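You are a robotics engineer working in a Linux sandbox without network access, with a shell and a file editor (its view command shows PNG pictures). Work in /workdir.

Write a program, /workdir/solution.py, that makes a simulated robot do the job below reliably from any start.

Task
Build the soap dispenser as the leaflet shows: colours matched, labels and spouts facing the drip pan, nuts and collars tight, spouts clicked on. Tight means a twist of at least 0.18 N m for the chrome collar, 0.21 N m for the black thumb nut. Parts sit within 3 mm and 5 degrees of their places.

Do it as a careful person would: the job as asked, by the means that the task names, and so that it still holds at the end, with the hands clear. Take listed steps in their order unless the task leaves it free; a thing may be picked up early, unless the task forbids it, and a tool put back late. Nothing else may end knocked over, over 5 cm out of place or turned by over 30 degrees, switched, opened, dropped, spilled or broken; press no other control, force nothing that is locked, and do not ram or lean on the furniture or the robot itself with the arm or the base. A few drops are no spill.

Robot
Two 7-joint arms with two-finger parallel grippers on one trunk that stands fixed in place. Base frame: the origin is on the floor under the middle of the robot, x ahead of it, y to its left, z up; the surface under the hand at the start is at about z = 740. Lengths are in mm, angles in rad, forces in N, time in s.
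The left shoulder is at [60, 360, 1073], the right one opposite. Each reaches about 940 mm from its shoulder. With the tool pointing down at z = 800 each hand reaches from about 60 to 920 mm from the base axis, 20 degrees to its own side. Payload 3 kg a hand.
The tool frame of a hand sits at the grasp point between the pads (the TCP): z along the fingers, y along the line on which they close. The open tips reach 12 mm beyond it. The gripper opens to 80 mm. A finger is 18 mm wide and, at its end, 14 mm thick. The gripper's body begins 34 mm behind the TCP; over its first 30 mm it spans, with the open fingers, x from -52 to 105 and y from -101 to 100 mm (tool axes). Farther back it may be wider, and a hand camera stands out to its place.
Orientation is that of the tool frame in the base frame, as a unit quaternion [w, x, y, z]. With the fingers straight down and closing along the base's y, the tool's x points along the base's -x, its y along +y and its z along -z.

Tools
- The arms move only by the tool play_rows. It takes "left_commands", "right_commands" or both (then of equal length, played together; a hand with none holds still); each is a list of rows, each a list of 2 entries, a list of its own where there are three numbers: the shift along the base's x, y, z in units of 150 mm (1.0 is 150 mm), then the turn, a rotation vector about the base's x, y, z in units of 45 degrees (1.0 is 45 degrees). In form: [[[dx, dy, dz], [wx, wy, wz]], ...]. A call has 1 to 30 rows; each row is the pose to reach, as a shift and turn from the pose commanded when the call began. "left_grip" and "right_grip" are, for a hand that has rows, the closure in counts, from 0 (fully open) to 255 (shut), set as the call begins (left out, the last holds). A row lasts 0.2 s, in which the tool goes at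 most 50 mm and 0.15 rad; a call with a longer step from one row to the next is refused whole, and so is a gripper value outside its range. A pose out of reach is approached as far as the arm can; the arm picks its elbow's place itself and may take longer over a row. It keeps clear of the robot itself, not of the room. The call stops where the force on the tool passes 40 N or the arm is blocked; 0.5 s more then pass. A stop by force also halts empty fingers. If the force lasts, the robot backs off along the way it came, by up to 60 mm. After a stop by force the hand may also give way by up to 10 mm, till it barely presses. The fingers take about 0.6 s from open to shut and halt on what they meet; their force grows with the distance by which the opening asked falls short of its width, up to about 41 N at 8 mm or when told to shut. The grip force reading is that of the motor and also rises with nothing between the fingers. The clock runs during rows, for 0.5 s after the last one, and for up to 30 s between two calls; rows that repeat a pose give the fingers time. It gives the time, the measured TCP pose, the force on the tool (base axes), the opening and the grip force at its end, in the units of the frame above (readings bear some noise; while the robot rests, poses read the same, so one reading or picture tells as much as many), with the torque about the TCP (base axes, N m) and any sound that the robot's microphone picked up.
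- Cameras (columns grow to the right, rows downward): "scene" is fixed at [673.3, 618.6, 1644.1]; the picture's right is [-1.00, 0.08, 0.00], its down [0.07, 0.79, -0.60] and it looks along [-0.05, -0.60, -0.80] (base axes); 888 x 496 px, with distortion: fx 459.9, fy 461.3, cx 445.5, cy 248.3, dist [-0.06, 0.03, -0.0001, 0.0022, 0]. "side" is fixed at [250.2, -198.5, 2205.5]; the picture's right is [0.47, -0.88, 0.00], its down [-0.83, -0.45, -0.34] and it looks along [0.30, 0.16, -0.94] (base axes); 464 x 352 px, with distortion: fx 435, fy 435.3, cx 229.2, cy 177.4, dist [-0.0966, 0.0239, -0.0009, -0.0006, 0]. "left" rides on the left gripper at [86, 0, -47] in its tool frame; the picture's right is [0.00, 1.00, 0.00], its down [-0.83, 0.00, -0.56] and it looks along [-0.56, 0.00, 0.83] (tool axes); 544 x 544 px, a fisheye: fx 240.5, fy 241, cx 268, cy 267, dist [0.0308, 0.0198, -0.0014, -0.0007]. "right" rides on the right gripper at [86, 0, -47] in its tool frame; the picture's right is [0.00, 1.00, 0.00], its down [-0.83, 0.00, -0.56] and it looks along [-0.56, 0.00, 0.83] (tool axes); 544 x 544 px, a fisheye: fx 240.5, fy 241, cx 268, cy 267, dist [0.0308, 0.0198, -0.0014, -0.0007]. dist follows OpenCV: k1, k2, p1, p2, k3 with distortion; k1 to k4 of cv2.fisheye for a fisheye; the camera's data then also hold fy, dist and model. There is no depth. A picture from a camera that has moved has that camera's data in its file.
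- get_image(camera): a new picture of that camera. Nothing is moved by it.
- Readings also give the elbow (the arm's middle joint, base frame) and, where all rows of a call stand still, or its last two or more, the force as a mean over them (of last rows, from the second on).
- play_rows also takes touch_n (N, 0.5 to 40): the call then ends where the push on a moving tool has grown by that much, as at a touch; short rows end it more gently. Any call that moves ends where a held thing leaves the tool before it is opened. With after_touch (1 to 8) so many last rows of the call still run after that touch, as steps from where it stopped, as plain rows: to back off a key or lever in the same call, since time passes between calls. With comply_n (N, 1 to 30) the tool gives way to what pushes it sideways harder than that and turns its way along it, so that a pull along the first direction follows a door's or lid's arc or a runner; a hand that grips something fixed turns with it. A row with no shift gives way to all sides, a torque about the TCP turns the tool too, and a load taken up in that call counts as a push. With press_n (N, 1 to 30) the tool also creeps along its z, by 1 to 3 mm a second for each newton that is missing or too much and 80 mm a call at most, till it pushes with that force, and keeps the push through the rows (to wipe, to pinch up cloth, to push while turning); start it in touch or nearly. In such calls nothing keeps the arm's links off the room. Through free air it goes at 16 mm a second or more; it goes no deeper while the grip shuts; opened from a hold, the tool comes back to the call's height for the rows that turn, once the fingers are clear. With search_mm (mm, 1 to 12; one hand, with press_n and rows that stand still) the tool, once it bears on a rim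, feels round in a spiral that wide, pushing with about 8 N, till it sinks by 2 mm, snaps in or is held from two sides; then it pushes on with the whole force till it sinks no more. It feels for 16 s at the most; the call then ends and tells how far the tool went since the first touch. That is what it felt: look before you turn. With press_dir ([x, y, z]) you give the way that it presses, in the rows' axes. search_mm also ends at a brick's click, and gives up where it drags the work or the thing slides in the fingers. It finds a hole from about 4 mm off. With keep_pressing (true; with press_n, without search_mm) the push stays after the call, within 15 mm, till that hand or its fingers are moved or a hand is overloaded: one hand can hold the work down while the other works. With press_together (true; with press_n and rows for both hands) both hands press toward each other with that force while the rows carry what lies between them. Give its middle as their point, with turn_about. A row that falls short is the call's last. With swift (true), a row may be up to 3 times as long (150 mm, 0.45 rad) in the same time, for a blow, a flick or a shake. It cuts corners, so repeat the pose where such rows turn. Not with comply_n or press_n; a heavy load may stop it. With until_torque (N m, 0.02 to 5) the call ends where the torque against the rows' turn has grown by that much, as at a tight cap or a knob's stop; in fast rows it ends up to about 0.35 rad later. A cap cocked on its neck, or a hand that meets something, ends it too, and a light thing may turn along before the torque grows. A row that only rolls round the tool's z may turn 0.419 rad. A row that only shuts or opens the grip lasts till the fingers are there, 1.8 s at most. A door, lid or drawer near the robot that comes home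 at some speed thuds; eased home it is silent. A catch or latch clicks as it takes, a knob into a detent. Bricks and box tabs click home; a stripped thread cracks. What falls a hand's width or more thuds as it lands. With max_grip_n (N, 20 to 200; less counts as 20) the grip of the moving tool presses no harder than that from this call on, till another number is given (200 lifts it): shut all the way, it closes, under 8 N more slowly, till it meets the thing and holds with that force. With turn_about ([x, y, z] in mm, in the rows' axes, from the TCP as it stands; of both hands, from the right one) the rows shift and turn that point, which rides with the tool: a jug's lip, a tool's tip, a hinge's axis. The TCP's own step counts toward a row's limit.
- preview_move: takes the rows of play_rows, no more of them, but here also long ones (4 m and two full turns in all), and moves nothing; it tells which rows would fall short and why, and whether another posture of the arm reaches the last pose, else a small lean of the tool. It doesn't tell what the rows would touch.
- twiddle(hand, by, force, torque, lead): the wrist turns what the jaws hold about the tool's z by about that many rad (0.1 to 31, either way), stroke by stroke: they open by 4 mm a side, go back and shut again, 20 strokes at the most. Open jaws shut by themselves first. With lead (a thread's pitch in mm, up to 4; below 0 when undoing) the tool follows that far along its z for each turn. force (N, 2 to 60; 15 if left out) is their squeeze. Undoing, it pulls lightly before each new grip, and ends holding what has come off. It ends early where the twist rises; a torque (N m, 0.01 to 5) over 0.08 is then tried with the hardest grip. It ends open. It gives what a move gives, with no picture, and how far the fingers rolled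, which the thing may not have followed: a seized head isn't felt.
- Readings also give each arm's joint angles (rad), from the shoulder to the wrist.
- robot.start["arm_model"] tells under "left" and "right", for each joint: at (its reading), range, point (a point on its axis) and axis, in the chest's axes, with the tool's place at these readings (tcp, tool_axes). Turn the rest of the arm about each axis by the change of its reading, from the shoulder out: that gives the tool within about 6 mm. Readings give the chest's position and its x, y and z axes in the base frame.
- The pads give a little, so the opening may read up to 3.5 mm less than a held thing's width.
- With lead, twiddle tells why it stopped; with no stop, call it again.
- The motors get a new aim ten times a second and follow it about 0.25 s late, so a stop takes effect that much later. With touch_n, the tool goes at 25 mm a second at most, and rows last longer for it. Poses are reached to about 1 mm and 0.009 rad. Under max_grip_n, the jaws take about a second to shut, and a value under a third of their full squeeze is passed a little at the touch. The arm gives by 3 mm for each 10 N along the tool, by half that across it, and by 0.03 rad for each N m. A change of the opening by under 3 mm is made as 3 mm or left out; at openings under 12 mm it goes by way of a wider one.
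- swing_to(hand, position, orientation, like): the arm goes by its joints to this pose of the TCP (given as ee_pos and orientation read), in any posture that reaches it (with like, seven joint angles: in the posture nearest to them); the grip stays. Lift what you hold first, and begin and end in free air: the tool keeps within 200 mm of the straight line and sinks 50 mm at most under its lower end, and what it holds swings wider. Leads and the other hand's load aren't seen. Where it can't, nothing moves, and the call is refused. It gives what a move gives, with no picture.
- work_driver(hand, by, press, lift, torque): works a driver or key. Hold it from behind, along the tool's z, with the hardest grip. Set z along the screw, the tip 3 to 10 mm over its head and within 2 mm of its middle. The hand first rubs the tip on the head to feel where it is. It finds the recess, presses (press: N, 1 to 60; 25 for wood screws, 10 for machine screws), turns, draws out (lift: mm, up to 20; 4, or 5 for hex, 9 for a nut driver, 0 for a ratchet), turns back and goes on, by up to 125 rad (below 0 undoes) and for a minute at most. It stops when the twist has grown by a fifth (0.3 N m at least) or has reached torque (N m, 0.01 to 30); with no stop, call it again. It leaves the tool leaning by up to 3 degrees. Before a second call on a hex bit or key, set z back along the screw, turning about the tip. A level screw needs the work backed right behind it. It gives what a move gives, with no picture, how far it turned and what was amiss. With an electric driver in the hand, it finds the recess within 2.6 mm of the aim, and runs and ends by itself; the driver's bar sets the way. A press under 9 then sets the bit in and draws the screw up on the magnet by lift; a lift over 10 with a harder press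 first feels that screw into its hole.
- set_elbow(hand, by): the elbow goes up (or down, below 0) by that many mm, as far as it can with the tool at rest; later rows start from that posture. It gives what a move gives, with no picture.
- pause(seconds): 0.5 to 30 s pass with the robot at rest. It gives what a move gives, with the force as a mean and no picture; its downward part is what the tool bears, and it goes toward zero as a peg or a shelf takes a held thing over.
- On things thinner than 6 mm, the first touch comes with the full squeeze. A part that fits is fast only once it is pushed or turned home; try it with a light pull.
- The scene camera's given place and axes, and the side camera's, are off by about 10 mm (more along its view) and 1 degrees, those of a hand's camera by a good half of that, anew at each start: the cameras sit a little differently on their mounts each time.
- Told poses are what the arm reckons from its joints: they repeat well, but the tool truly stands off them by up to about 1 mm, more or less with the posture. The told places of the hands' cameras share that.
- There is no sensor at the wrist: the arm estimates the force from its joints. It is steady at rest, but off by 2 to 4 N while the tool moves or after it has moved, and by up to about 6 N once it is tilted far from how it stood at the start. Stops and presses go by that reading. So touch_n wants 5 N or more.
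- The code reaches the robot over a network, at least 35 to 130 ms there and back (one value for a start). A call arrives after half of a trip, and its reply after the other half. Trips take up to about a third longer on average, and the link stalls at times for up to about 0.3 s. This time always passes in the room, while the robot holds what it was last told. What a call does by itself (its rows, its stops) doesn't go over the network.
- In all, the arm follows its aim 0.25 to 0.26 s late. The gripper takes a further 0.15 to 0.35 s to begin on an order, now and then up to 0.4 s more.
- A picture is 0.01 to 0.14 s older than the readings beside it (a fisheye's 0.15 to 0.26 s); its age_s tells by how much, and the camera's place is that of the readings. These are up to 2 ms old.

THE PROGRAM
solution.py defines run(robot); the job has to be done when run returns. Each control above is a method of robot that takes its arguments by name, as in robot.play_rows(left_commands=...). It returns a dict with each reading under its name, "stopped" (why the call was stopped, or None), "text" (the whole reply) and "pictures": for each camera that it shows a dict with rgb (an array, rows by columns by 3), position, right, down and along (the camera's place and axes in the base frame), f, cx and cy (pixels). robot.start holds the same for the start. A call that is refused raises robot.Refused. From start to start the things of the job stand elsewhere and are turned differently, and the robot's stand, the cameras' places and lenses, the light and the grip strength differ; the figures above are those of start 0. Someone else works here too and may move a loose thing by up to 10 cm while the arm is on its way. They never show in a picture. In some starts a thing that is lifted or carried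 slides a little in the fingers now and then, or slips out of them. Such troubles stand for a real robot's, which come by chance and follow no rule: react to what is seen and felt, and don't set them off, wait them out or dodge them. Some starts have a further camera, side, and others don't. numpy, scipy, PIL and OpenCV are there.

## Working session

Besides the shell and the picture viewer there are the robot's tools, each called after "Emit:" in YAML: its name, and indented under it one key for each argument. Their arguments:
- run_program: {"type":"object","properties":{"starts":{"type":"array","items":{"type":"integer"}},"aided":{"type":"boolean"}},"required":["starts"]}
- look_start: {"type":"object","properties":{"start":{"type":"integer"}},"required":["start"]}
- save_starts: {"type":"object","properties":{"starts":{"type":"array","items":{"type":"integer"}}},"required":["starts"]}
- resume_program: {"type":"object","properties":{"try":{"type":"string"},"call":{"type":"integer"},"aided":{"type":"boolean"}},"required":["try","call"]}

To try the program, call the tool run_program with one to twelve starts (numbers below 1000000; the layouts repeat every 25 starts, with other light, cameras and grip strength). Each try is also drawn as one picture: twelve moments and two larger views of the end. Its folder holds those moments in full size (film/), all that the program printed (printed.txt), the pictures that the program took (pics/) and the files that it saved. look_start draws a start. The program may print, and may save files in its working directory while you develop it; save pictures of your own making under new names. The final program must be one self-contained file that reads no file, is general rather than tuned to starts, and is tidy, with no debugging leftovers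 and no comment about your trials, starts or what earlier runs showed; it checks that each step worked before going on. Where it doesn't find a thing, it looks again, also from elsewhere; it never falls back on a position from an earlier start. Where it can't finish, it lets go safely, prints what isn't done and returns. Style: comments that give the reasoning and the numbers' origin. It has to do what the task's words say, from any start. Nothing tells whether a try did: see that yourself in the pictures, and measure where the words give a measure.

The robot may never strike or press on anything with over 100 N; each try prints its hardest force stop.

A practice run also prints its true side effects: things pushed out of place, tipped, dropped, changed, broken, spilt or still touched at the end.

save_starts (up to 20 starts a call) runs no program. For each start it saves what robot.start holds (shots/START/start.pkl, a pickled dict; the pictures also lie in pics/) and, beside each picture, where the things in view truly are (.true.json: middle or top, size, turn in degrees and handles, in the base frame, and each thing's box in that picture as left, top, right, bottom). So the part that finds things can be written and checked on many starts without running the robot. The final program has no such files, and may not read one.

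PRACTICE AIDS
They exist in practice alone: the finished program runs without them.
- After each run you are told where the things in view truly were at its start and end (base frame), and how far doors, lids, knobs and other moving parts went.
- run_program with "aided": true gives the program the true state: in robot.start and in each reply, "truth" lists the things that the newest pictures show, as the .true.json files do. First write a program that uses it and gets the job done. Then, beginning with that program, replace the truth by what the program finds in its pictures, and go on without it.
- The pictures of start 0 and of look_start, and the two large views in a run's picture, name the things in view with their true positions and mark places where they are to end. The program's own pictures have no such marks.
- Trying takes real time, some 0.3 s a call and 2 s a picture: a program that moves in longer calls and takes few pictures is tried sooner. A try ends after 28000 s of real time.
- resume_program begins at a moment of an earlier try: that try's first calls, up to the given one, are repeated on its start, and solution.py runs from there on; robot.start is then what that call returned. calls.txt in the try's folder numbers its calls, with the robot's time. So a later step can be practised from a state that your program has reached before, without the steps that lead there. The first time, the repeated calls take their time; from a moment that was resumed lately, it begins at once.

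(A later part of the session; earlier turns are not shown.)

```bash
cd /workdir && cat src/55_scout.py dev/70_dev.py dev/fake.py
```

```text
# --------------------------------------------------------------------------------------------
# Getting about, and looking for things.
# --------------------------------------------------------------------------------------------

HIGH = TABLE + 160           # an empty hand travels with its tips over a flask, wherever that is put


class Trouble(Exception):
    """A step did not go as it should. The message tells what was seen or felt."""


class Slip(Trouble):
    def __init__(self):
        super().__init__("it slipped out of the fingers")


class Missing(Trouble):
    """A part was looked for everywhere in vain."""


class Scout:
    """Moves the hands through free air, and keeps the world up to date with their cameras."""

    # For the left hand, from the mat's middle: x, y, height, yaw, lean and its heading. The right
    # hand does the same mirrored. Together they see each spot of the table from several sides.
    SURVEY = ((-75, 130, 212, 0, 0, 0), (-35, 70, 202, -10, 22, 0), (-65, 400, 222, 20, 0, 0),
              (-15, 330, 222, 70, 12, 90), (5, 330, 227, -90, 0, 0), (-75, 130, 187, -90, 25, -90),
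              (-65, 220, 197, -140, 22, 90), (15, 190, 237, -180, 0, 0))

    def __init__(self, robot):
        self.robot, self.readings, self.world = robot, dict(robot.start), World()
        self.arms = [Arm(robot, self.readings, name, robot.start["arm_model"][name]) for name in ("left", "right")]
        self.planner = Planner(self.world, self.arms)
        self.surveys = 0

    def travel(self, arm, T, gap=None, rest=0, again=True):
        if self.world.mat.T is None:
            rows = arm.sweep(arm.pose, T)
        elif arm.part:
            # A load is carried low, unless something whose place isn't known may be in its way.
            load = place(arm.hold, arm.part.kind.skin[::len(arm.part.kind.skin) // 200 + 1])
            hanging = -(load @ T[2, :3]).min()
            rows = self.planner.route(arm, T, load, HIGH - 30 + hanging if self.missing() else 0)
        else:
            rows = self.planner.route(arm, T, lowest=HIGH)
        stopped = arm.play(rows + [T] * rest, gap)
        if arm.part and not arm.holding:
            raise Slip()
        if apart(arm.pose, T)[0] > 5:
            if stopped or not again:
                raise Trouble(f"the {arm.name} hand did not get there ({stopped})")
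            # Nothing was in its way, so a joint is at its end. High up, the arm can change its posture.
            arm.line(raised(arm.pose, max(1020 - arm.pose[2, 3], 0)))
            arm.straighten()
            self.travel(arm, T, gap, rest, again=False)

    def park(self, arm):
        """Out of the other arm's way, and clear of the table and the wall."""
        T = tool_at((470, arm.side * 430, 1020))
        if self.world.mat.T is not None:
            T = tool_at((520, 670 if arm.side > 0 else self.world.mat.T[1, 3] - 470, 1030))
        if max(apart(arm.pose, T)) > 5:
            self.travel(arm, T)
        if arm.skew > 0.35:
            arm.straighten()

    def look(self, arm, T=None, gap=None):
        """A picture from where the hand is, or from a pose. A picture is up to 0.26 s old, so the
        hand rests for two rows first."""
        if T is not None:
            self.park(self.arms[arm is self.arms[0]])
            if arm.skew > 0.8 and not arm.part and arm.pose[2, 2] < -0.98:
                self.park(arm)
            self.travel(arm, T, gap, rest=2)
        arm.view = View(self.robot.get_image(camera=arm.name)["pictures"][arm.name], arm.camera, arm.told, arm.gap)
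        return arm.view

    def survey(self):
        """Pictures of the whole table; each time from somewhat other places."""
        views, (dx, dy, spin) = [], ((0, 0, 0), (-40, -60, 25), (25, 50, -25))[self.surveys % 3]
        self.surveys += 1
        for arm in self.arms:
            for x, y, z, yaw, lean, towards in self.SURVEY:
                T = tool_at(place(self.world.mat.T, (x + dx, arm.side * (y + dy), z)), arm.side * (yaw + spin), leaning(lean, arm.side * towards))
                T = arm.drawn_in(T, 12)
                if arm.reaches(T):
                    views.append(self.look(arm, T, 80))
        return views

    def missing(self):
        return [part for part in self.world.parts
                if part.T is None and part not in (self.world.leaflet, *(arm.part for arm in self.arms))]

    def search_table(self, views, strict=1.0):
        x, y, _ = self.world.mat.T[:3, 3]
        self.world.search(self.missing(), views, (x - 203, y - 570), (x + 262, y + 570), strict)
        self.find_labels(views)

    def find_labels(self, views):
        for part in self.world.known():
            if part.faces is not None:
                self.world.find_label(part, views)

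    def begin(self):
        """Find the mat, learn from it how the cameras sit, and find the kit."""
        world, views = self.world, []
        for x, y, z in ((470, 430, 1020), (560, 250, 1080), (620, 400, 1080)):
            views += [self.look(arm, tool_at((x, arm.side * y, z))) for arm in self.arms]
            if world.find_mat(views) > 0.25:
                break
            world.mat.T = None
        else:
            raise Trouble("the mat is not to be seen")
        views, mat, base, bar = self.survey(), world.mat, world.base, world.bar
        calibrate(views, [mat], lambda thing: Solids(), (30, 20, 12, 8, 5, 4), "teal")
        calibrate(views, [mat], lambda thing: Solids(), (5, 4, 3, 3, 2))
        # The kit comes with the base in the mat's middle and with the bar, the tiles and the pumps
        # in their holders. That is tried first; what isn't seen there is searched for like the rest.
        base.T, bar.T = mat.T @ shift(35, 0, 12), world.holders(bar)[0]
        others = lambda thing: world.solids(thing)
        calibrate(views, [mat, base, bar], others, (5, 4, 4, 3, 3, 2.5, 2, 2))
        for arm in self.arms:
            centre_on_pads(arm.camera, views)
        calibrate(views, [mat, base, bar], others, (4, 3, 2.5, 2, 2), mounts=False)
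        world.find_leaflet(views)
        for part in (base, bar, *world.tiles, *world.pumps):
            for T in world.holders(part) if part.T is None else [part.T]:
                near = world.best_views(part, T, views)
                evidence, T = world.refine(part, T, near, FLAT) if near else (0, T)
                part.T = None
                if evidence > part.kind.seen:
                    part.find(T, near)
                    break
        self.search_table(views)

    def look_round(self, points, count, heights, normals=None, without=None):
        """Pictures of the points from different sides, with the TCP at any of the heights."""
        world, centre, choices = self.world, points.mean(0), []
        others, relief = world.solids(without), world.relief()
        for arm in self.arms:
            tools = np.array([arm.drawn_in(tool_at((*centre[:2], z), yaw) @ shift(back, 0, 0), 10)
                              for yaw in range(0, 360, 30) for z in heights for back in (0, 45)])
            room = np.isfinite(self.planner.cost(arm, raised(tools, -15), 70, 90, 15, relief))
            for T in tools[room]:
                view = arm.view.moved(T)
                sight = view.eye - points
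                square_on = 1 if normals is None else np.maximum((unit(sight) * normals).sum(1) - 0.25, 0)
                worth = (view.sees(points) & ~others.hide(points, view.eye, 2)) * square_on / (sight ** 2).sum(1)
                if worth.any():
                    choices.append([worth, unit(view.eye - centre), arm, T])
        if not choices:
            raise Trouble("no camera can get a view of it")
        chosen, need = [], np.ones(len(points))
        while choices and len(chosen) < count:
            # What has been seen matters less from then on, and a change of arms takes time.
            best = max(choices, key=lambda c: c[0] @ need * (1 if any(c[2] is d[2] for d in chosen) else 0.7))
            chosen.append(best)
            need[best[0] > 0] *= 0.5
            choices = [c for c in choices if angle_between(c[1], best[1]) > 28]
        return [self.look(arm, T, 80) for _, _, arm, T in sorted(chosen, key=lambda c: (c[2] is not chosen[0][2], c[2].twist(c[3])))]

    def review(self, point):
        """Look at all that is within reach of a drop or of someone's 10 cm from a point. What is
        no longer where it was is searched for there, with all else that is missing."""
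        world = self.world
        spots = np.array([(point[0] + x, point[1] + y, 0) for x in range(-120, 121, 40) for y in range(-120, 121, 40)], float)
        spots[:, 2] = world.relief().at(spots) + 8
        views = self.look_round(spots[spots[:, 2] > TABLE], 5, (HIGH, HIGH + 45))
        self.confirm([part for part in world.known() if np.linalg.norm((part.middle - point)[:2]) < 120 + part.kind.radius], views)
        world.search([part for part in self.missing() if part.last is not None], views, point[:2] - 200, point[:2] + 200)
        self.find_labels(views)

    def confirm(self, parts, views):
        """Fit parts anew. Those count as lost whose place is well in view and bears no sign of them."""
        world = self.world
        if world.base in parts and world.base.placed:
            evidence, T = world.refine_base(views)
            if evidence > world.base.kind.seen and world.base.off(T) > 1.5:
                world.move(world.base, T)
        for part in parts:
            near = world.best_views(part, part.T, views)
            if near and part not in (world.base, world.leaflet) and not world.locked(part):
                evidence, T = world.refine(part, part.T, near, SNUG if part.placed else FLAT)
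                if evidence > part.kind.seen:
                    if not part.placed and part.off(T) > 2:
                        part.T, part.views, part.inspected = T, near, False
                elif evidence < (0.4 if part.placed else 0.8) * part.kind.seen and world.witness(part, T, near)[1] > 30:
                    part.lose()

    def measure_hosts(self, part):
        """Measure from several sides where the base stands, and the part on it that this one goes on."""
        world, base = self.world, self.world.base
        points = place(base.T, base.shape.edges[::10, :3])
        views = self.look_round(np.vstack([points, place(part.seat, part.shape.edges[::10, :3])]), 4, (HIGH, HIGH + 45), without=base)
        evidence, T = world.refine_base(views)
        if evidence < base.kind.seen:
            # What stands on the base is left out of the search for it, and then moved with it.
            views = self.survey()
            with world.supposing({other: None for other in world.known() if other.placed}):
                world.search([base], views, points.mean(0)[:2] - 280, points.mean(0)[:2] + 280)
                T = base.T
            if T is None:
                raise Missing("the base is nowhere to be seen")
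        world.move(base, T)
        if part.host is not base:
            world.move(part.host, world.refine(part.host, part.host.T, views, SNUG)[1])

    def find(self, part):
        """Look for a lost part: first round the place where it was, then twice over the whole table.
        In the end a fainter sign of it will do, as it is looked at closely before it is touched."""
        if part.T is None and part.last is not None:
            self.review(place(part.last, part.kind.middle))
        for strict in (1.0, 0.75):
            if part.T is None:
                self.search_table(self.survey(), strict)
        if part.T is None:
            raise Missing("it is nowhere to be seen")

    def close_ups(self, part):
        top = place(part.T, part.kind.skin)[:, 2].max()
        return self.look_round(place(part.T, part.shape.edges[::len(part.shape.edges) // 20 + 1, :3]), 3,
                               top + np.array([45, 80, 120, 160]), without=part)

    def inspect(self, part, views=None):
        """How a part leans or lies is only told well enough from close by."""
        views, middle, wide = views or self.close_ups(part), part.middle, 45 + part.kind.radius
        part.last, part.T = part.T, None
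        self.world.search([part], views, middle[:2] - wide, middle[:2] + wide, 0.85)
        if part.T is None:
            part.ghosts.append(middle)
            part.lose()
            raise Trouble("it is not where it was")
        part.inspected = len(views) > 1
        self.find_labels(views)

    def look_at_face(self, part, face):
        """A picture of the place where the label is if the part has this pose."""
        points = place(face, part.kind.label.reshape(-1, 3)[::4])
        return self.look_round(points, 1, points[:, 2].mean() + np.array([40, 80, 125]), -face[:3, 0], part)

    def look_for_label(self, part):
        """Look at the places that have not been seen well, until the label is found."""
        for face in part.T @ part.kind.likes:
            k = np.abs(part.T @ part.kind.likes - face).sum((1, 2)).argmin()      # the pose turns as more is seen
            if part.faces is not None and part.faces[k, 1] < 0.15:
                self.find_labels(self.look_at_face(part, face))


# ---- development only
import pickle, sys, time, traceback
LOG = open('log.txt', 'w', buffering=1)
class Recorder:
    def __init__(s, robot): s.r, s.start, s.Refused, s.calls, s.truth, s.t, s.npic = robot, robot.start, robot.Refused, [], [], 0, 0
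    def __getattr__(s, name):
        def call(**k):
            if s.t > LIMIT: raise RuntimeError('time limit')
            try: r = getattr(s.r, name)(**k)
            except s.Refused as e: s.calls.append((name, k, str(e))); log('REFUSED', str(e)[:200]); raise
            q = dict(r); s.t = r.get('t', s.t)
            if q.get('pictures'):
                q['pictures'] = {c: dict(p, rgb=cv2.imencode('.png', p['rgb'], [cv2.IMWRITE_PNG_COMPRESSION, 1])[1]) for c, p in q['pictures'].items()}; s.npic += 1
            if r.get('truth') and name == 'get_image': s.truth = r['truth']
            s.calls.append((name, k, q)); return r
        return call
REC, LIMIT = None, 1900
def log(*a): print('%d|%.0f' % (len(REC.calls), REC.t), *a, file=LOG)
def f1(v): return ','.join('%.1f' % x for x in np.ravel(v))
def short(p): return ((p.tone or '')[:1] if p.tone in POCKETS else '') + p.kind.name
def terr(p, T):
    m = place(T, p.kind.middle); c = [np.array(t['centre']) - m for t in REC.truth if p.kind.name in t['name'] and (p.tone not in POCKETS or p.tone in t['name'])]
    return 'tru ' + f1(min(c, key=np.linalg.norm)) if c else ''
def wrap_(cls, name, after=None, before=None):
    f = getattr(cls, name)
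    def g(*a, **k):
        caller = sys._getframe(1).f_code.co_name; b = before(caller, *a, **k) if before else None
        r = f(*a, **k)
        if after: after(caller, b, r, *a, **k)
        return r
    setattr(cls, name, g)
def a_refine(caller, b, r, w, p, T, views, doubt, *a, **k):
    if caller not in ('refine_resting', 'caught'):
        log('  fit', caller, short(p), 'e%.2f' % r[0], 'd', f1(place(r[1], p.kind.middle) - place(T, p.kind.middle)), 'r', f1(np.degrees(rotation_vector(r[1] @ inverse(T)))), terr(p, r[1]), 'pic', REC.npic - 1)
        FITS.append((caller, w.parts.index(p), REC.npic - 1, T, r[1], r[0], [q.T for q in w.parts]))
FITS = []
wrap_(World, 'refine', a_refine)
def a_play(caller, b, r, arm, poses, gap=None, **k):
    d = arm.pose[:3, 3] - poses[-1][:3, 3]
    log('   ', arm.name[0], caller, len(poses), f1(arm.pose[:3, 3]), 'd', f1(d), 'a%.1f' % apart(arm.pose, poses[-1])[1], 'F', f1(arm.read('wrist_force')), 'Mz%.2f' % arm.read('ft_torque')[2], 'j%.3f' % arm.read('joint angles')[6], 'q' + f1(np.take(arm.read('joint angles'), (0, 1, 2, 4))), 'g%.1f/%.0f' % (arm.gap, arm.read('finger_force')), (r or '')[15:75], arm.heard[b:])
wrap_(Arm, 'play', a_play, lambda c, arm, *a, **k: len(arm.heard))
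def a_plan(caller, b, m, P, p, goal, aside=False, away=()):
    lean = lambda T: angle_between(T[:3, 2], -Z)
    log('PLAN', short(p), f1(p.middle), 't%.0f' % angle_between(p.T[:3, 2], Z), 'aside' * bool(aside), 'None' if m is None else '%s lean %.0f>%.0f w%.0f/%.0f %s cost %.1f' % (m.arm.name, lean(m.start @ m.grasp), lean(m.to @ m.grasp), m.width, m.opening, 'final' if m.final else 'to ' + f1(m.to[:2, 3]), m.cost))
wrap_(Planner, 'plan', a_plan)
def b_search(caller, w, parts, *a): return list(parts), time.process_time()
def a_search(caller, b, r, w, parts, views, *a):
    log('SEARCH', caller, '%.0fs' % (time.process_time() - b[1]), '; '.join(short(p) + (' None' if p.T is None else ' %s t%.0f e%.2f %s' % (f1(p.middle), angle_between(p.T[:3, 2], Z), w.evidence(p, p.T, w.best_views(p, p.T, views)), terr(p, p.T) if len(b[0]) < 5 else '')) for p in b[0]))
wrap_(World, 'search', a_search, b_search)
wrap_(World, 'find_mat', lambda c, b, r, w, v: log('MAT %.2f' % r, f1(w.mat.T[:2, 3]), heading(w.mat.T[:3, 0])))
wrap_(World, 'find_label', lambda c, b, r, w, f, v: log('LABEL', short(f), 'ok' if f.faces is None else f1(f.faces * 10)))
wrap_(World, 'witness', lambda c, b, r, w, p, *a: c != 'evidence' and log('  witness', short(p), f1(r)))
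wrap_(World, 'refine_base', lambda c, b, r, w, v: log('  base', c, 'e%.2f' % r[0], 'd', f1(r[1][:2, 3] - w.base.T[:2, 3]), 'r%.2f' % heading((r[1] @ inverse(w.base.T))[:3, 0]), f1(r[1][:2, 3]), 'pic', REC.npic - 1))
wrap_(World, 'label_shares', lambda c, b, r, w, p, v: c == 'verify' and log('  label', short(p), f1(r * 10)))
wrap_(Planner, 'push', lambda c, b, r, P, arm, p: log('PUSH', short(p), f1(p.middle), r and f1(r[1][:2, 3] - r[0][:2, 3])))
wrap_(Arm, 'straighten', lambda c, b, r, arm: log('STRAIGHTEN', arm.name, f1(arm.read('joint angles')), arm.readings['stopped']))
for n in ('measure_hosts', 'tighten', 'review', 'inspect', 'look_for_label', 'let_go', 'survey', 'make_room', 'point'):
    if hasattr(Job, n): wrap_(Job, n, None, lambda c, j, *a, n=n, **k: log(n.upper(), short(a[0]) if a and isinstance(a[0], Part) else ''))
wrap_(Job, 'stroke', lambda c, b, r, *a: log('TWIST %.0f %.2f' % r if r else 'TWIST none'))
_run, _print = run, print
def run(robot):
    global REC, print
    REC = Recorder(robot); t0 = time.time()
    def print(*a, **k):
        if 'file' not in k: log('PRINT', *a); a = ('%d|%.0f' % (len(REC.calls), REC.t), *a)
        _print(*a, **k)
    try: _run(REC)
    except Exception: _print(traceback.format_exc()[-900:]); log(traceback.format_exc())
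    finally:
        _print('t %.0f calls %d pics %d wall %.0f cpu %.0f' % (REC.t, len(REC.calls), REC.npic, time.time() - t0, time.process_time()))
        pickle.dump(dict(start=dict(robot.start), calls=REC.calls, fits=FITS), open('rec.pkl', 'wb'))
# kinematic stand-in: checks row limits, code paths and clearances; no vision
import sys,os; os.chdir('/workdir')
exec(open('/workdir/dev/env.py').read().replace('[1-5]*','[1-6]*'))
class Fake:
    class Refused(Exception): pass
    def __init__(s,i):
        s.start=pickle.load(open(f'shots/{i}/start.pkl','rb')); s.rd={k:v for k,v in s.start.items() if k.startswith(('left','right'))}; s.t=0; s.n=0; s.worst=(1e3,); s.turned=0; s.rng=np.random.default_rng(i)
    def play_rows(s,**k):
        h='left' if 'left_commands' in k else 'right'; arm=s.job.arms[h=='right']; A=arm.told; prev=A; rows=k[h+'_commands']; assert len(rows)<=30; s.n+=1; s.t+=.6+.2*len(rows); stopped=None; heard=''
        fr=sys._getframe(2); names=[]
        frames=[]
        while fr: names.append(fr.f_code.co_name); frames.append(fr); fr=fr.f_back
        gap=s.rd[h+'_finger_gap']
        if h+'_grip' in k: gap=80*(1-k[h+'_grip']/255); gap=arm.width-.5 if gap<1 else gap; s.t+=.5*(len(rows)==1)
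        w=s.job.world; sol=w.solids() if w.mat.T is not None and 'travel' in names else None
        for d,r in rows:
            T=pose(A[:3,3]+150*np.array(d),screw(np.r_[0,0,0,np.array(r)*np.pi/4])[:3,:3]@A[:3,:3]); mm,dg=apart(prev,T)
            if mm>50 or dg>(24 if 'tighten' in names and 'travel' not in names else 8.59): print('STEP',mm,dg,names[:4])
            l,g,_=arm.posture(T)
            if (l<1 or g<10) and w.mat.T is not None: print('REACH %.1f %.1f'%(l,g),T[:3,3].round(),names[:4]); break
            if sol is not None:
                P=place(T,hand_solids(gap).skin(12))
                if arm.part: P=np.r_[P,place(T@arm.hold,arm.part.kind.skin[::7])]
                s.worst=min(s.worst,(float(round(sol.distance(P).min(),1)),s.n,names[2:4]))
            prev=T
        if 'touch_n' in k and 'lower' in names and ('set_down' in names or 'insert' in names) and fr_enough(sys._getframe(2))>5: T=raised(T,7); stopped='touch'
        if 'snap' in names: heard='snap'
        if names[1]=='rake' and 'touch_n' in k:
            p=[f.f_locals['part'] for f in frames if f.f_code.co_name=='rake'][0]; a,b=(place(S@arm.hold,(0,0,-90))[:2] for S in (A,T)); c=p.T[:2,3]+s.rng.normal(0,1.5,2)
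            for u in np.linspace(0,1,80):
                q=a+(b-a)*u; d=c-q
                if np.linalg.norm(d)<14.25: c=q+unit(.6*unit(d)+.4*unit(d+.0*(b-a)))*14.25
            p.T=about(np.r_[c,0],turn(Z,s.rng.normal(0,15)))@shift(*(c-p.T[:2,3]),0)@p.T; s.ev.append('rake*(%.0f,%.0f)'%(c[0],c[1]-w.base.T[1,3]))
        j=list(s.rd[h+'_joint angles']); 
        if 'tighten' in names and k.get(h+'_grip',255)<250 and 'travel' not in names:
            p=[f.f_locals['part'] for f in frames if f.f_code.co_name=='tighten'][0]; th=THREADS[p.kind.name]
            if p.turned>360*th.sink/th.pitch-200: j[6]-=arm.side*.012
        q=Rotation.from_matrix(T[:3,:3]).as_quat(); s.rd.update({h+'_ee_pos':list(T[:3,3]),h+'_orientation':[q[3],*q[:3]],h+'_finger_gap':gap,h+'_joint angles':j,h+'_finger_force':20 if gap<79 else 0})
        return dict(s.rd,stopped=stopped,heard=heard)
def fr_enough(f): return f.f_locals.get('enough',0)
src=open('dev/p1.py').read(); exec(src[src.index('def desc'):src.index('def sim')])
def go(i):
    r=Fake(i); j=Job(r); r.job=j; w=j.world; c=pickle.load(open('dev/cal.pkl','rb'))[i]; rng=np.random.default_rng(i); t0=time.time(); ev=r.ev=[]
    def begin():
        w.mat.T=c['mat']
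        for p,T in zip(w.parts,pickle.load(open(f'dev/w{i}.pkl','rb'))): p.T=T
        for f in w.flasks: f.T=f.T@turn(Z,90*rng.integers(4))
        for p in w.parts: p.faces=None
    def look(arm,T=None,gap=None):
        if T is not None: j.park(j.arms[arm is j.arms[0]]); j.travel(arm,T,gap,rest=2)
        r.t+=.3
    globals()['log']=lambda *a:None; j.look_round=lambda *a,**k:[]; j.begin=begin; j.look=look; w.refine=lambda p,T,*a:(1,T); w.evidence=lambda *a:1; j.inspect=lambda p,v=None:setattr(p,'inspected',True); w.refine_base=lambda v:(1,w.base.T); w.label_shares=lambda *a:np.array([[0,1.]]*4); j.confirm=j.review=lambda *a:None
    w.refine_swivelled=lambda p,T,*a,**k:(1,T@turn(Z,4*(p in w.spouts and sys._getframe(2).f_code.co_name=='fit_in' and sys._getframe(1).f_code.co_name=='verify')))
    pk=j.pick
    def pick(p,m): ev.append(p.kind.name[:3]+m.arm.name[0].upper()*1+'' +('' if m.final else '*')); pk(p,m)
    j.pick=pick
    def find(p):
        if p.T is None: p.T=p.last; globals()['G']=j.planner.grasps; print(i,p.name,why(w,j.planner,p,p.seat),[(q.name,q.middle.round()) for q in w.loose(p) if q.solids.distance(p.middle[None])[0]<200]); raise KeyError
    j.find=find
    if os.environ.get('V'):
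        pl=j.planner.plan
        def plan(p,goal,aside=False,away=()):
            m=pl(p,goal,aside,away); print('plan',p.name,p.middle.round(),aside,m and (m.arm.name,desc(m.start@m.grasp),desc(m.to@m.grasp),m.final,m.to[:3,3].round(),round(m.cost,1))); return m
        j.planner.plan=plan
    try: j.build()
    except KeyError: pass
    except Trouble as e: print('STOP',e)
    print(i,'t %.0f calls %d cpu %.0f'%(r.t,r.n,time.time()-t0),r.worst,' '.join(e for e in ev if '*' in e),flush=True)
if __name__=='__main__':
    for a in sys.argv[1:]: go(int(a))
```

```bash
cd /workdir && cat src/50_plan.py; sed -n 76,92p src/20_parts.py; cat dev/sub.py mk.sh
```

```text
# --------------------------------------------------------------------------------------------
# Planning: which hand takes a part how, and where it is set down on the way if need be.
# --------------------------------------------------------------------------------------------

HOVER = 65.0                 # over a grasp by this much, the hand's camera has the part in its middle
DESCENT = 20.0               # mm a row: in the 0.25 s that a stop takes, the arm's give then adds under 50 N


def grip(point, below, width, headings, most, spare=(16, 10), cost=0.0, rest=0, fine=90, inward=9, aside=(0,), rolls=(0,), yaws=(0,)):
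    """A family of grips on a part that rests in the given way.

    The pads meet at the point (in the part's frame) and reach no more than `below` under it. They
    close along y turned by a heading, and the tool leans about that line by up to `most`. The
    jaws open by `spare` more than the width. Only leans up to `fine` may fit the part into place.
    To get a part out of a corner, the pads may also stand aside (mm) or close askew (rolls, yaws).
    """
    return types.SimpleNamespace(**locals())


ALONG_X, ALONG_Y = (90, 270), (0, 180)
ACROSS_ARM = (0, 20, 160, 180, 200, 340)
ASKEW = (40, 140, 220, 320)                # a pad then pushes the spout's arm round by some degrees
CORNER = dict(cost=2, fine=-1, aside=(0, -6, 6), rolls=(0, -12, 12))
GRIPS = {
    # The pan's wall is pinched: beside the tile slots there is no room for a finger outside it.
    "pan": [grip((-22, y, 9.5), 4.5, 2.5, ALONG_X, 42, (14,), abs(y) / 25) for y in (0, -35, 35)]
           + [grip((0, y, 9), 6, 47, ALONG_X, 42, cost=2, fine=-1) for y in (0, -35, 35)]
           + [grip((0, -93.5, 9.5), 4.5, 2.5, ALONG_Y, 42, (14,), 3, fine=-1)],
    # By its tab, with the finger tips over the rim of the pan that it goes into; or across its width.
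    "grid": [grip((0, 0, 16), 4, 4, ALONG_X, 42, (12,))]
            + [grip((0, y, 5), below, 39, ALONG_X, 42, (12, 8), 2 + abs(y) / 30 + (below < 3), fine=-1)
               for y in (0, -25, 25, -50, 50, -75, 75) for below in (4, 1.5)],
    # By its ends, with the tips clear of the pocket's lip behind its slot. Pinched by its faces, it
    # would lean over between the pads.
    "tile": [grip((-2, 0, 22), 6, 44, ALONG_Y, 42, (12, 8)), grip((0, 0, 6), 6, 44, ALONG_Y, 56, (12, 8), rest=3, fine=-1),
             *(grip((0, 0, z), 1.5, 44, ALONG_Y, 56, (12, 8), 1, rest) for rest in (1, 2) for z in (21, 25))],
    "flask": [grip((0, 0, 102), 9, 24, range(0, 360, 15), 63, (20, 12), 0.5, fine=42),
              grip((0, 0, 79), 8, 48, range(0, 360, 90), 49),
              *(grip((0, 0, z), 9, 48, range(0, 360, 90), 126, cost=1, fine=56) for z in (64, 35)),
              grip((0, 0, 45), 9, 48, range(0, 360, 90), 126, (10,), 2, fine=-1, aside=(-8, 8))],
    # Where it lies at the start, only fingers in its holes can lean far enough to reach it.
    "bar": [grip((0, y, 3), 2.7, 42, ALONG_X, 21, (14, 10), abs(y) / 18) for y in (0, -36, 36)]
           + [grip((0, -36, 2.5), below, 46, ALONG_Y, 28, (12,), 3, fine=-1) for below in (2.1, 5.5)],
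    "nut": [grip((0, 0, 9), 6, 27, (0,), 49, fine=21), grip((0, 0, 9), 7, 27, ALONG_X, 42, rest=1, fine=-1),
            grip((0, 0, 9), 4.5, 27, (0,), 42, rest=2, fine=-1)],
    "pump": [grip((0, 0, 20), 7.5, 8, (0,), 42, (16,)), grip((0, 0, 24), 7, 8, ALONG_X, 49, (16,), 2, 1)],
    "collar": [grip((0, 0, 11), 6, 34, (0,), 49, fine=21)],
    # One that lies on its side is taken from the tip of its arm to its back, to turn it about that
    # arm, or by its ends, to bring it to where there is room for that.
    "spout": [grip((0, 0, 14), 7, 23.5, ACROSS_ARM, 42, fine=28), grip((0, 0, 14), 7, 23.5, ASKEW, 42, cost=1, fine=-1)]
             + [grip((-22.9, y, 15), below, 69.3, ALONG_X, 49, (10.7,), rest=rest, fine=-1, inward=5.5)
                for rest, y, below in ((1, -4.8, 3.2), (2, 4.8, 3.2), (3, 0, 7))]
             + [grip((0, 0, 11.5), below, 23, ALONG_Y, 21, cost=cost, rest=rest, fine=-1)
                for rest in (1, 2, 3) for below, cost in ((8, 0), (2, 1))]
             + [grip((0, 0, 18), 5, 23.5, ACROSS_ARM + ASKEW, 56, (9,), **CORNER),
                grip((-22.9, 0, 15), 8, 69.3, ALONG_X, 56, (10.7,), inward=5.5, **CORNER),
                *(grip((x, 0, 17), 4, 7.6, ALONG_Y, 56, (9,), **CORNER) for x in (-30, -48))]}


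class Grasps:
    """All ways to hold a kind of part: tool poses in the part's frame, and what goes with each."""

    def __init__(self, kind):
        rows, skin = [], kind.shape.solids.skin(2 if kind.radius < 45 else 3)
        for g in GRIPS[kind.name]:
            rest, shut = kind.rests[g.rest], hand_solids(g.width + 4)
            near = skin[np.linalg.norm(skin - g.point, axis=1) < 120]
            for towards, lean, aside in itertools.product(g.headings, range(-g.most, g.most + 1, 7), g.aside):
                R = turn(Y, lean) @ DOWN
                side = 1 if lean >= 0 else -1
                # From the finger's lowest corner the point lies up and, unless the finger stands
                # on that corner, inward.
                inward = -g.inward * side * np.cos(np.radians(2 * lean))
                to_point = place(R, (-9 * side, 0, 12.25)) + g.below * Z + (inward + aside) * X
                if abs(lean) > 90:
                    to_point = 3 * R[:3, 2] + aside * X
                at_point = inverse(rest) @ shift(place(rest, g.point)) @ turn(Z, towards)
                local = place(inverse(at_point @ shift(-to_point) @ R), near)
                if shut.only(slice(0, 4)).distance(local).min() > 0.2 and shut.only(slice(4, 8)).distance(local).min() > 2.5:
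                    rows += [(at_point @ turn(Z, yaw) @ turn(X, roll) @ shift(-to_point) @ R, g.width, g.width + spare,
                              g.cost + (spare != g.spare[0]) + abs(aside) / 4 + np.hypot(roll, yaw) / 5, abs(lean) <= g.fine)
                             for spare, roll, yaw in itertools.product(g.spare, g.rolls, g.yaws)]
        self.T, self.width, self.opening, self.cost, self.fine = map(np.array, zip(*rows))
        n = kind.fold or 24
        self.spins = np.array([turn(Z, 360 * k / n) for k in range(n)])


class Planner:
    STAGE = 6.0              # a setting down costs as much as leaning the tool by 60 degrees more

    def __init__(self, world, arms):
        self.world, self.arms, self.grasps = world, arms, {}
        hand = hand_solids(0)
        parts = [hand.only([k]).skin(spacing) for k, spacing in enumerate((4.6, 7, 4.6, 7, 11.5, 11.5, 23, 11.5))]
        self.points = np.concatenate(parts)
        self.fingers = sum(len(p) for p in parts[:4])
        # As the jaws open, a finger's inner face marks where it was and its outer face where it gets to.
        y = self.points[:, 1]
        self.side = np.concatenate([np.full(len(p), s) for p, s in zip(parts, (1, 1, -1, -1, 0, 0, 0, 0))])
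        self.outer = np.clip(np.abs(y) / 14.5, 0, 1)
        self.ball = np.array([leaning(a, b) for a in range(0, 91, 18) for b in range(0, 360, 360 // (1 + a // 5))])

    def hand_points(self, arm, tools, width, opening):
        """Points on the hand, the wrist and the forearm's end for each tool pose; the fingers' come first."""
        local = np.repeat(self.points[None], len(tools), 0)
        width, opening = np.reshape(width, (-1, 1)), np.reshape(opening, (-1, 1))
        local[..., 1] += self.side * (width + self.outer * (opening - width)) / 2
        wrist = arm.posture(tools)[2][:, None]
        forearm = wrist + 120 * unit(arm.shoulder - wrist)
        return np.concatenate([local @ tools[:, :3, :3].transpose(0, 2, 1) + tools[:, None, :3, 3],
                               wrist + 72 * self.ball, forearm + 62 * self.ball], 1)

    def cost(self, arm, tools, width, opening, rise, relief):
        """How awkward it is to bring the hand straight down to each tool pose; infinite if it can't be done."""
        cost = np.full(len(tools), np.inf)
        k = np.flatnonzero(arm.reaches(tools) & arm.reaches(raised(tools, rise)) & (tools[:, 2, 2] < -0.45))
        for k in np.array_split(k, len(k) // 200 + 1):
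            points = self.hand_points(arm, tools[k], *(np.broadcast_to(w, len(tools))[k] for w in (width, opening)))
            fingers, body = points[:, :self.fingers], points[:, self.fingers:]
            clear = [(p[..., 2] - relief.at(p, margin)).min(1, initial=1e3) > over
                     for p, margin, over in ((fingers, 2, 0.1), (body, 4, 3), (fingers, 6, 0.1), (body, 12, 8))]
            length, degrees, _ = arm.posture(tools[k])
            awkward = (np.degrees(np.arccos(np.clip(-tools[k, 2, 2], -1, 1))) / 10 + 1.5 * ~clear[2] + 1.0 * ~clear[3]
                       + np.maximum(1 - length / 15, 0) + np.maximum(1.5 - degrees / 20, 0) + np.abs(arm.twist(tools[k])) / 300)
            cost[k] = np.where(clear[0] & clear[1], awkward, np.inf)
        return cost

    def ways(self, grasps, poses, rise, relief, wanted=True, letting_go=False):
        """For a part at any of the poses (pose, grasp, 4, 4): the least cost by arm and grasp, and
        the pose that has it."""
        poses = np.broadcast_to(poses, (len(poses), len(grasps.T), 4, 4))
        opening = np.minimum(grasps.opening, grasps.width + 12) if letting_go else grasps.opening
        cost = np.full((len(self.arms), *poses.shape[:2]), np.inf)
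        for a, arm in enumerate(self.arms):
            g = np.flatnonzero(np.broadcast_to(wanted, (len(self.arms), len(grasps.T)))[a])
            if len(g):
                tools = (poses[:, g] @ grasps.T[g]).reshape(-1, 4, 4)
                widths = (np.tile(w[g], len(poses)) for w in (grasps.width, opening))
                cost[a][:, g] = self.cost(arm, tools, *widths, rise, relief).reshape(len(poses), -1)
        return cost.min(1) + grasps.cost, poses[cost.argmin(1), np.arange(len(grasps.T))]

    @staticmethod
    def rise(part, T, relief):
        """How far a part has to come up from this pose to be free of what is round it."""
        skin = place(T, part.kind.skin)
        return max((relief.at(skin, 4) - skin[:, 2]).max(), 5)

    def spots(self, part, rest, relief, away):
        """Free places on the mat for a part that rests so, where both hands get at it best, each
        with a cost for being cramped or near the points in `away`. What can't stand goes into a holder."""
        if rest[2, 2] > 0.9 and not part.kind.stands:
            return [(T @ turn(Z, yaw), 0) for T in self.world.holders(part) for yaw in (0, 180)
                    if not len(away) or np.linalg.norm(place(T, part.kind.middle) - part.middle) > 25]
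        mat = self.world.mat.T
        room = Relief(Solids(), distance_to(np.abs(relief.z - mat[2, 3]) > 0.5))
        centres = place(mat, np.stack(np.meshgrid(np.arange(-145, 60, 8.0), np.arange(-370, 371, 16.0), [0.0]), -1).reshape(-1, 3))
        # The hand's body reaches about 100 mm to each side of what it takes.
        near = np.maximum(150 - np.linalg.norm(centres[:, None, :2] - np.reshape(away, (-1, 3))[:, :2], axis=2).min(1, initial=150), 0)
        farther_arm = np.max([np.linalg.norm((centres - arm.shoulder)[:, :2], axis=1) for arm in self.arms], axis=0)
        rest = shift(-place(rest, part.kind.middle) * [1, 1, 0]) @ rest
        outline = place(rest, part.kind.skin[::len(part.kind.skin) // 120 + 1])
        yaws = np.arange(0, 360 if rest[2, 2] ** 2 < 0.99 else 360 / part.kind.fold if part.kind.fold else 1, 30)
        found = []
        for yaw in yaws + heading(mat[:3, 0]):
            free = room.at(centres[:, None] + place(turn(Z, yaw), outline)).min(1)
            merit = np.where(free > 5 + part.kind.radius / 25, 3 * np.minimum(free, 30) - np.maximum(farther_arm, 740) - 10 * near, -np.inf)
            for _ in range(3 if len(yaws) > 6 else 6):
                k = merit.argmax()
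                if merit[k] > -np.inf:
                    found.append((shift(centres[k]) @ turn(Z, yaw) @ rest, max(1.5 - free[k] / 14, 0) + near[k] / 10))
                merit[np.linalg.norm(centres - centres[k], axis=1) < 70] = -np.inf
        return found

    @staticmethod
    def tipped(kind, grasps, T, degrees):
        """The part at a pose, tipped about each grasp's closing line and standing on its edge. To lay
        it down, that line is also made level, or the lower finger would reach the mat first."""
        R, closing = np.zeros((len(grasps.T), 4, 4)) + np.eye(4), grasps.T[:, :3, 1]
        levelling = np.cross(T[2, :3], closing) * (closing @ T[2, :3])[:, None] * (abs(T[2, 2]) < 0.5)
        R[:, :3, :3] = (Rotation.from_rotvec(levelling) * Rotation.from_rotvec(closing * np.radians(degrees))).as_matrix()
        poses = T @ shift(kind.middle) @ R @ shift(-kind.middle)
        skin = kind.skin[::len(kind.skin) // 300 + 1]
        poses[:, 2, 3] = place(T, skin)[:, 2].min() - (poses[:, 2, :3] @ skin.T).min(1)
        return poses

    def take(self, part, relief):
        """The grasps of a part's kind, and their costs and the part's pose for taking it where it is."""
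        if part.kind not in self.grasps:
            self.grasps[part.kind] = Grasps(part.kind)
        grasps, rise = self.grasps[part.kind], max(self.rise(part, part.T, relief) + 20, HOVER)
        return grasps, *self.ways(grasps, (part.T @ grasps.spins)[:, None], rise, relief)

    def plan(self, part, goal, aside=False, away=()):
        """The next move that brings a part towards its goal, or None. With `aside`, it is to be
        set down on the mat in any case."""
        kind, relief = part.kind, self.world.relief(part)
        grasps, take, start = self.take(part, relief)
        for T in part.misses:
            take += 4 * (np.abs(start @ grasps.T - T)[..., :3, :3].max((-1, -2)) < 0.3)
        if not np.isfinite(take).any():
            return None
        fit_in, to = self.ways(grasps, (goal @ grasps.spins)[:, None], self.rise(part, goal, relief) + 20, relief, grasps.fine, True)
        set_down, down_at = np.full(take.shape, np.inf), to.copy()
        direct = np.inf if aside else fit_in
        # Costs are worked out backwards from the goal: by way of one place on the mat, and failing
        # that by way of more. A part let go of on its edge, tipped by up to 24 degrees, falls onto its foot.
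        upright, plain = kind.rests[:1], grasps.cost < 2
        now = kind.nearest_rest(part.T)
        lying = [now] + [rest for rest in kind.unheld if rest[2, 2] < 0.75 and not np.allclose(rest, now)]
        further = [(lying, plain), ([now], False)] if part.T[2, 2] < -0.75 else [(lying if part.T[2, 2] < 0.75 else upright, False)]
        for rests, more in ((upright, False), (upright, plain), *further):
            if (take + direct).min() < self.STAGE + 2 or np.isfinite(take + set_down).any():
                break
            onward = np.minimum(fit_in, set_down)
            stages = [(crowded + self.STAGE + (self.ways(grasps, (T @ grasps.spins)[:, None], HOVER, relief, np.isfinite(onward))[0]
                                               + onward).min(), T) for rest in rests for T, crowded in self.spots(part, rest, relief, away)]
            for value, T in sorted(stages, key=lambda stage: stage[0])[:30]:
                turned_over = part.T[2, :3] @ T[2, :3] < 0.75 and kind.fold or part.T[2, 2] < 0.75 <= T[2, 2]
                for tip in (0, -12, 12, -24, 24) if turned_over and (kind.stands or T[2, 2] < 0.75) else (0,):
                    if np.isfinite(value):
                        poses = np.array([self.tipped(kind, grasps, S, tip) for S in T @ grasps.spins])
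                        cost, at = self.ways(grasps, poses, HOVER, relief, np.isfinite(take) | more, True)
                        cost += value + abs(tip) / 8
                        better = cost < set_down
                        set_down[better], down_at[better] = cost[better], at[better]
        total = take + np.minimum(direct, set_down)
        a, g = np.unravel_index(total.argmin(), total.shape)
        if not np.isfinite(total[a, g]):
            return None
        final = not aside and fit_in[a, g] <= set_down[a, g]
        return types.SimpleNamespace(arm=self.arms[a], start=start[a, g], grasp=grasps.T[g], width=grasps.width[g],
                                     opening=grasps.opening[g], to=(to if final else down_at)[a, g], final=final, cost=total[a, g])

    def push(self, arm, part):
        """Tool poses to begin and end a push on a small part with the tube of the pump in hand,
        which reaches where the hand's body has no room. Or None. It goes towards the nearest place
        that is 70 mm from all that is tall, and no farther from the robot than the base."""
        world, pump, skin = self.world, arm.part.kind.skin, place(part.T, part.kind.skin)
        with_it, without, floor = world.relief(), world.relief(part), skin[:, 2].min()
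        cramped = distance_to(without.z > floor + 45) < 70
        cramped[int(world.base.T[0, 3]) - Relief.LOW[0]:] = True
        to_go = Relief(Solids(), distance_to(~cramped))
        foot = skin[skin[:, 2] < floor + 8]
        # The tube's end stays 5 mm over the ground: pushed that low, the part slides and doesn't tip.
        centre = np.r_[foot[:, :2].mean(0), floor + 5 - pump[:, 2].min()]
        clear = lambda points, relief, margin=2: (points[..., 2] > relief.at(points, margin)).all()
        pushes = []
        for way in (leaning(90, towards) for towards in range(0, 360, 6)):
            start, steps = centre - 17.5 * way, np.linspace(0, 32, 9)[:, None, None] * way
            if clear(pump + start, with_it) and clear(pump + start + steps, without) and clear(foot + 2 * Z + steps, without, -1):
                pushes.append((to_go.at(centre + 30 * way), start, start + 35 * way))
        holds = np.array([turn(Z, spin) @ inverse(arm.hold) for spin in range(0, 360, 15)])
        for _, *ends in sorted(pushes, key=lambda push: push[0]):
            cost = sum(self.cost(arm, shift(end) @ holds, arm.width, arm.width, 45, with_it) for end in ends)
            if np.isfinite(cost).any():
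                return [shift(end) @ holds[cost.argmin()] for end in ends]
        return None

    def route(self, arm, B, load=None, lowest=0.0):
        """Rows to a tool pose: straight up, across at the lowest height that clears everything by
        15 mm, and straight down. The load is points in the tool's frame."""
        A, relief = arm.pose, self.world.relief()
        tops = [raised(T, max(lowest - T[2, 3], 0)) for T in (A, B)]
        for _ in range(6):
            tops = [arm.drawn_in(T) for T in tops]
            across = arm.sweep(*tops)
            fine = np.array([tops[0]] + [T for a, b in zip([tops[0]] + across, across) for T in between(a, b, 14, 4)])
            points = self.hand_points(arm, fine, arm.gap, 80 if load is None else arm.gap)
            if load is not None:
                points = np.concatenate([points, load @ fine[:, :3, :3].transpose(0, 2, 1) + fine[:, None, :3, 3]], 1)
            lack = (relief.at(points, 12) + 15 - points[..., 2]).max(1)
            if lack.max() < 1:
                break
            level = (fine[:, 2, 3] + lack)[lack > 0].max()
            tops = [raised(T, max(level - T[2, 3], 0)) for T in tops]
        if load is not None:
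            # A load rises only where it has to, by a slope that ends a good row early: if it slips,
            # it has less far to fall.
            need, k = np.maximum(fine[:, 2, 3] + lack, lowest), np.arange(len(fine))
            need = (need - 14 * np.maximum(np.abs(k[:, None] - k) - 4, 0)).max(1)
            need[0], need[-1] = max(need[0], A[2, 3]), max(need[-1], B[2, 3])
            need = np.minimum(np.maximum.accumulate(need), np.maximum.accumulate(need[::-1])[::-1])
            fine = [arm.drawn_in(raised(T, min(z - T[2, 3], 0))) for T, z in zip(fine, need)]
            tops, across = [fine[0], fine[-1]], arm.pace(fine)
        # A row is repeated at each corner, or the arm would cut it.
        up = between(A, tops[0]) + tops[:1] if apart(A, tops[0])[0] > 2 else []
        down = tops[1:] + between(tops[1], B, DESCENT) if apart(B, tops[1])[0] > 0.01 else []
        return up + across + down


def leaflet_shape():
    """An A3 sheet on a stand that slopes by 60 degrees, with 10 mm to spare at each side."""
    s = Shape(12)
    s.box((0, -220, -5), (305, 220, 1), frame=turn(Y, -60))
    s.block((-5, -220, 0), (5, 220, 8))
    return s


def base_shape():
    s = Shape(5)
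    s.box((-100.4, -146.2, -12), (31.1, 146.2, 0), 1, crease=False)
    for y in POCKETS.values():
        for k in range(4):
            wall = shift(0, y, 0) @ turn(Z, 90 * k)
            s.block((25, -27.6, 0), (27.6, 27.6, 20.5), frame=wall)      # its flared lip shows no sharp edge
def sub(f,a,b):
    f='/workdir/src/'+[x for x in __import__('os').listdir('/workdir/src') if x.startswith(str(f))][0]
    s=open(f).read(); assert s.count(a)==1,(f,a,s.count(a)); open(f,'w').write(s.replace(a,b))
cd /workdir; cat src/*.py > solution.py; [ "$1" = final ] || cat dev/70_dev.py >> solution.py; python -m pyflakes solution.py 2>/dev/null | head; python -c "compile(open('solution.py').read(),'s','exec')"; wc -l solution.py
```

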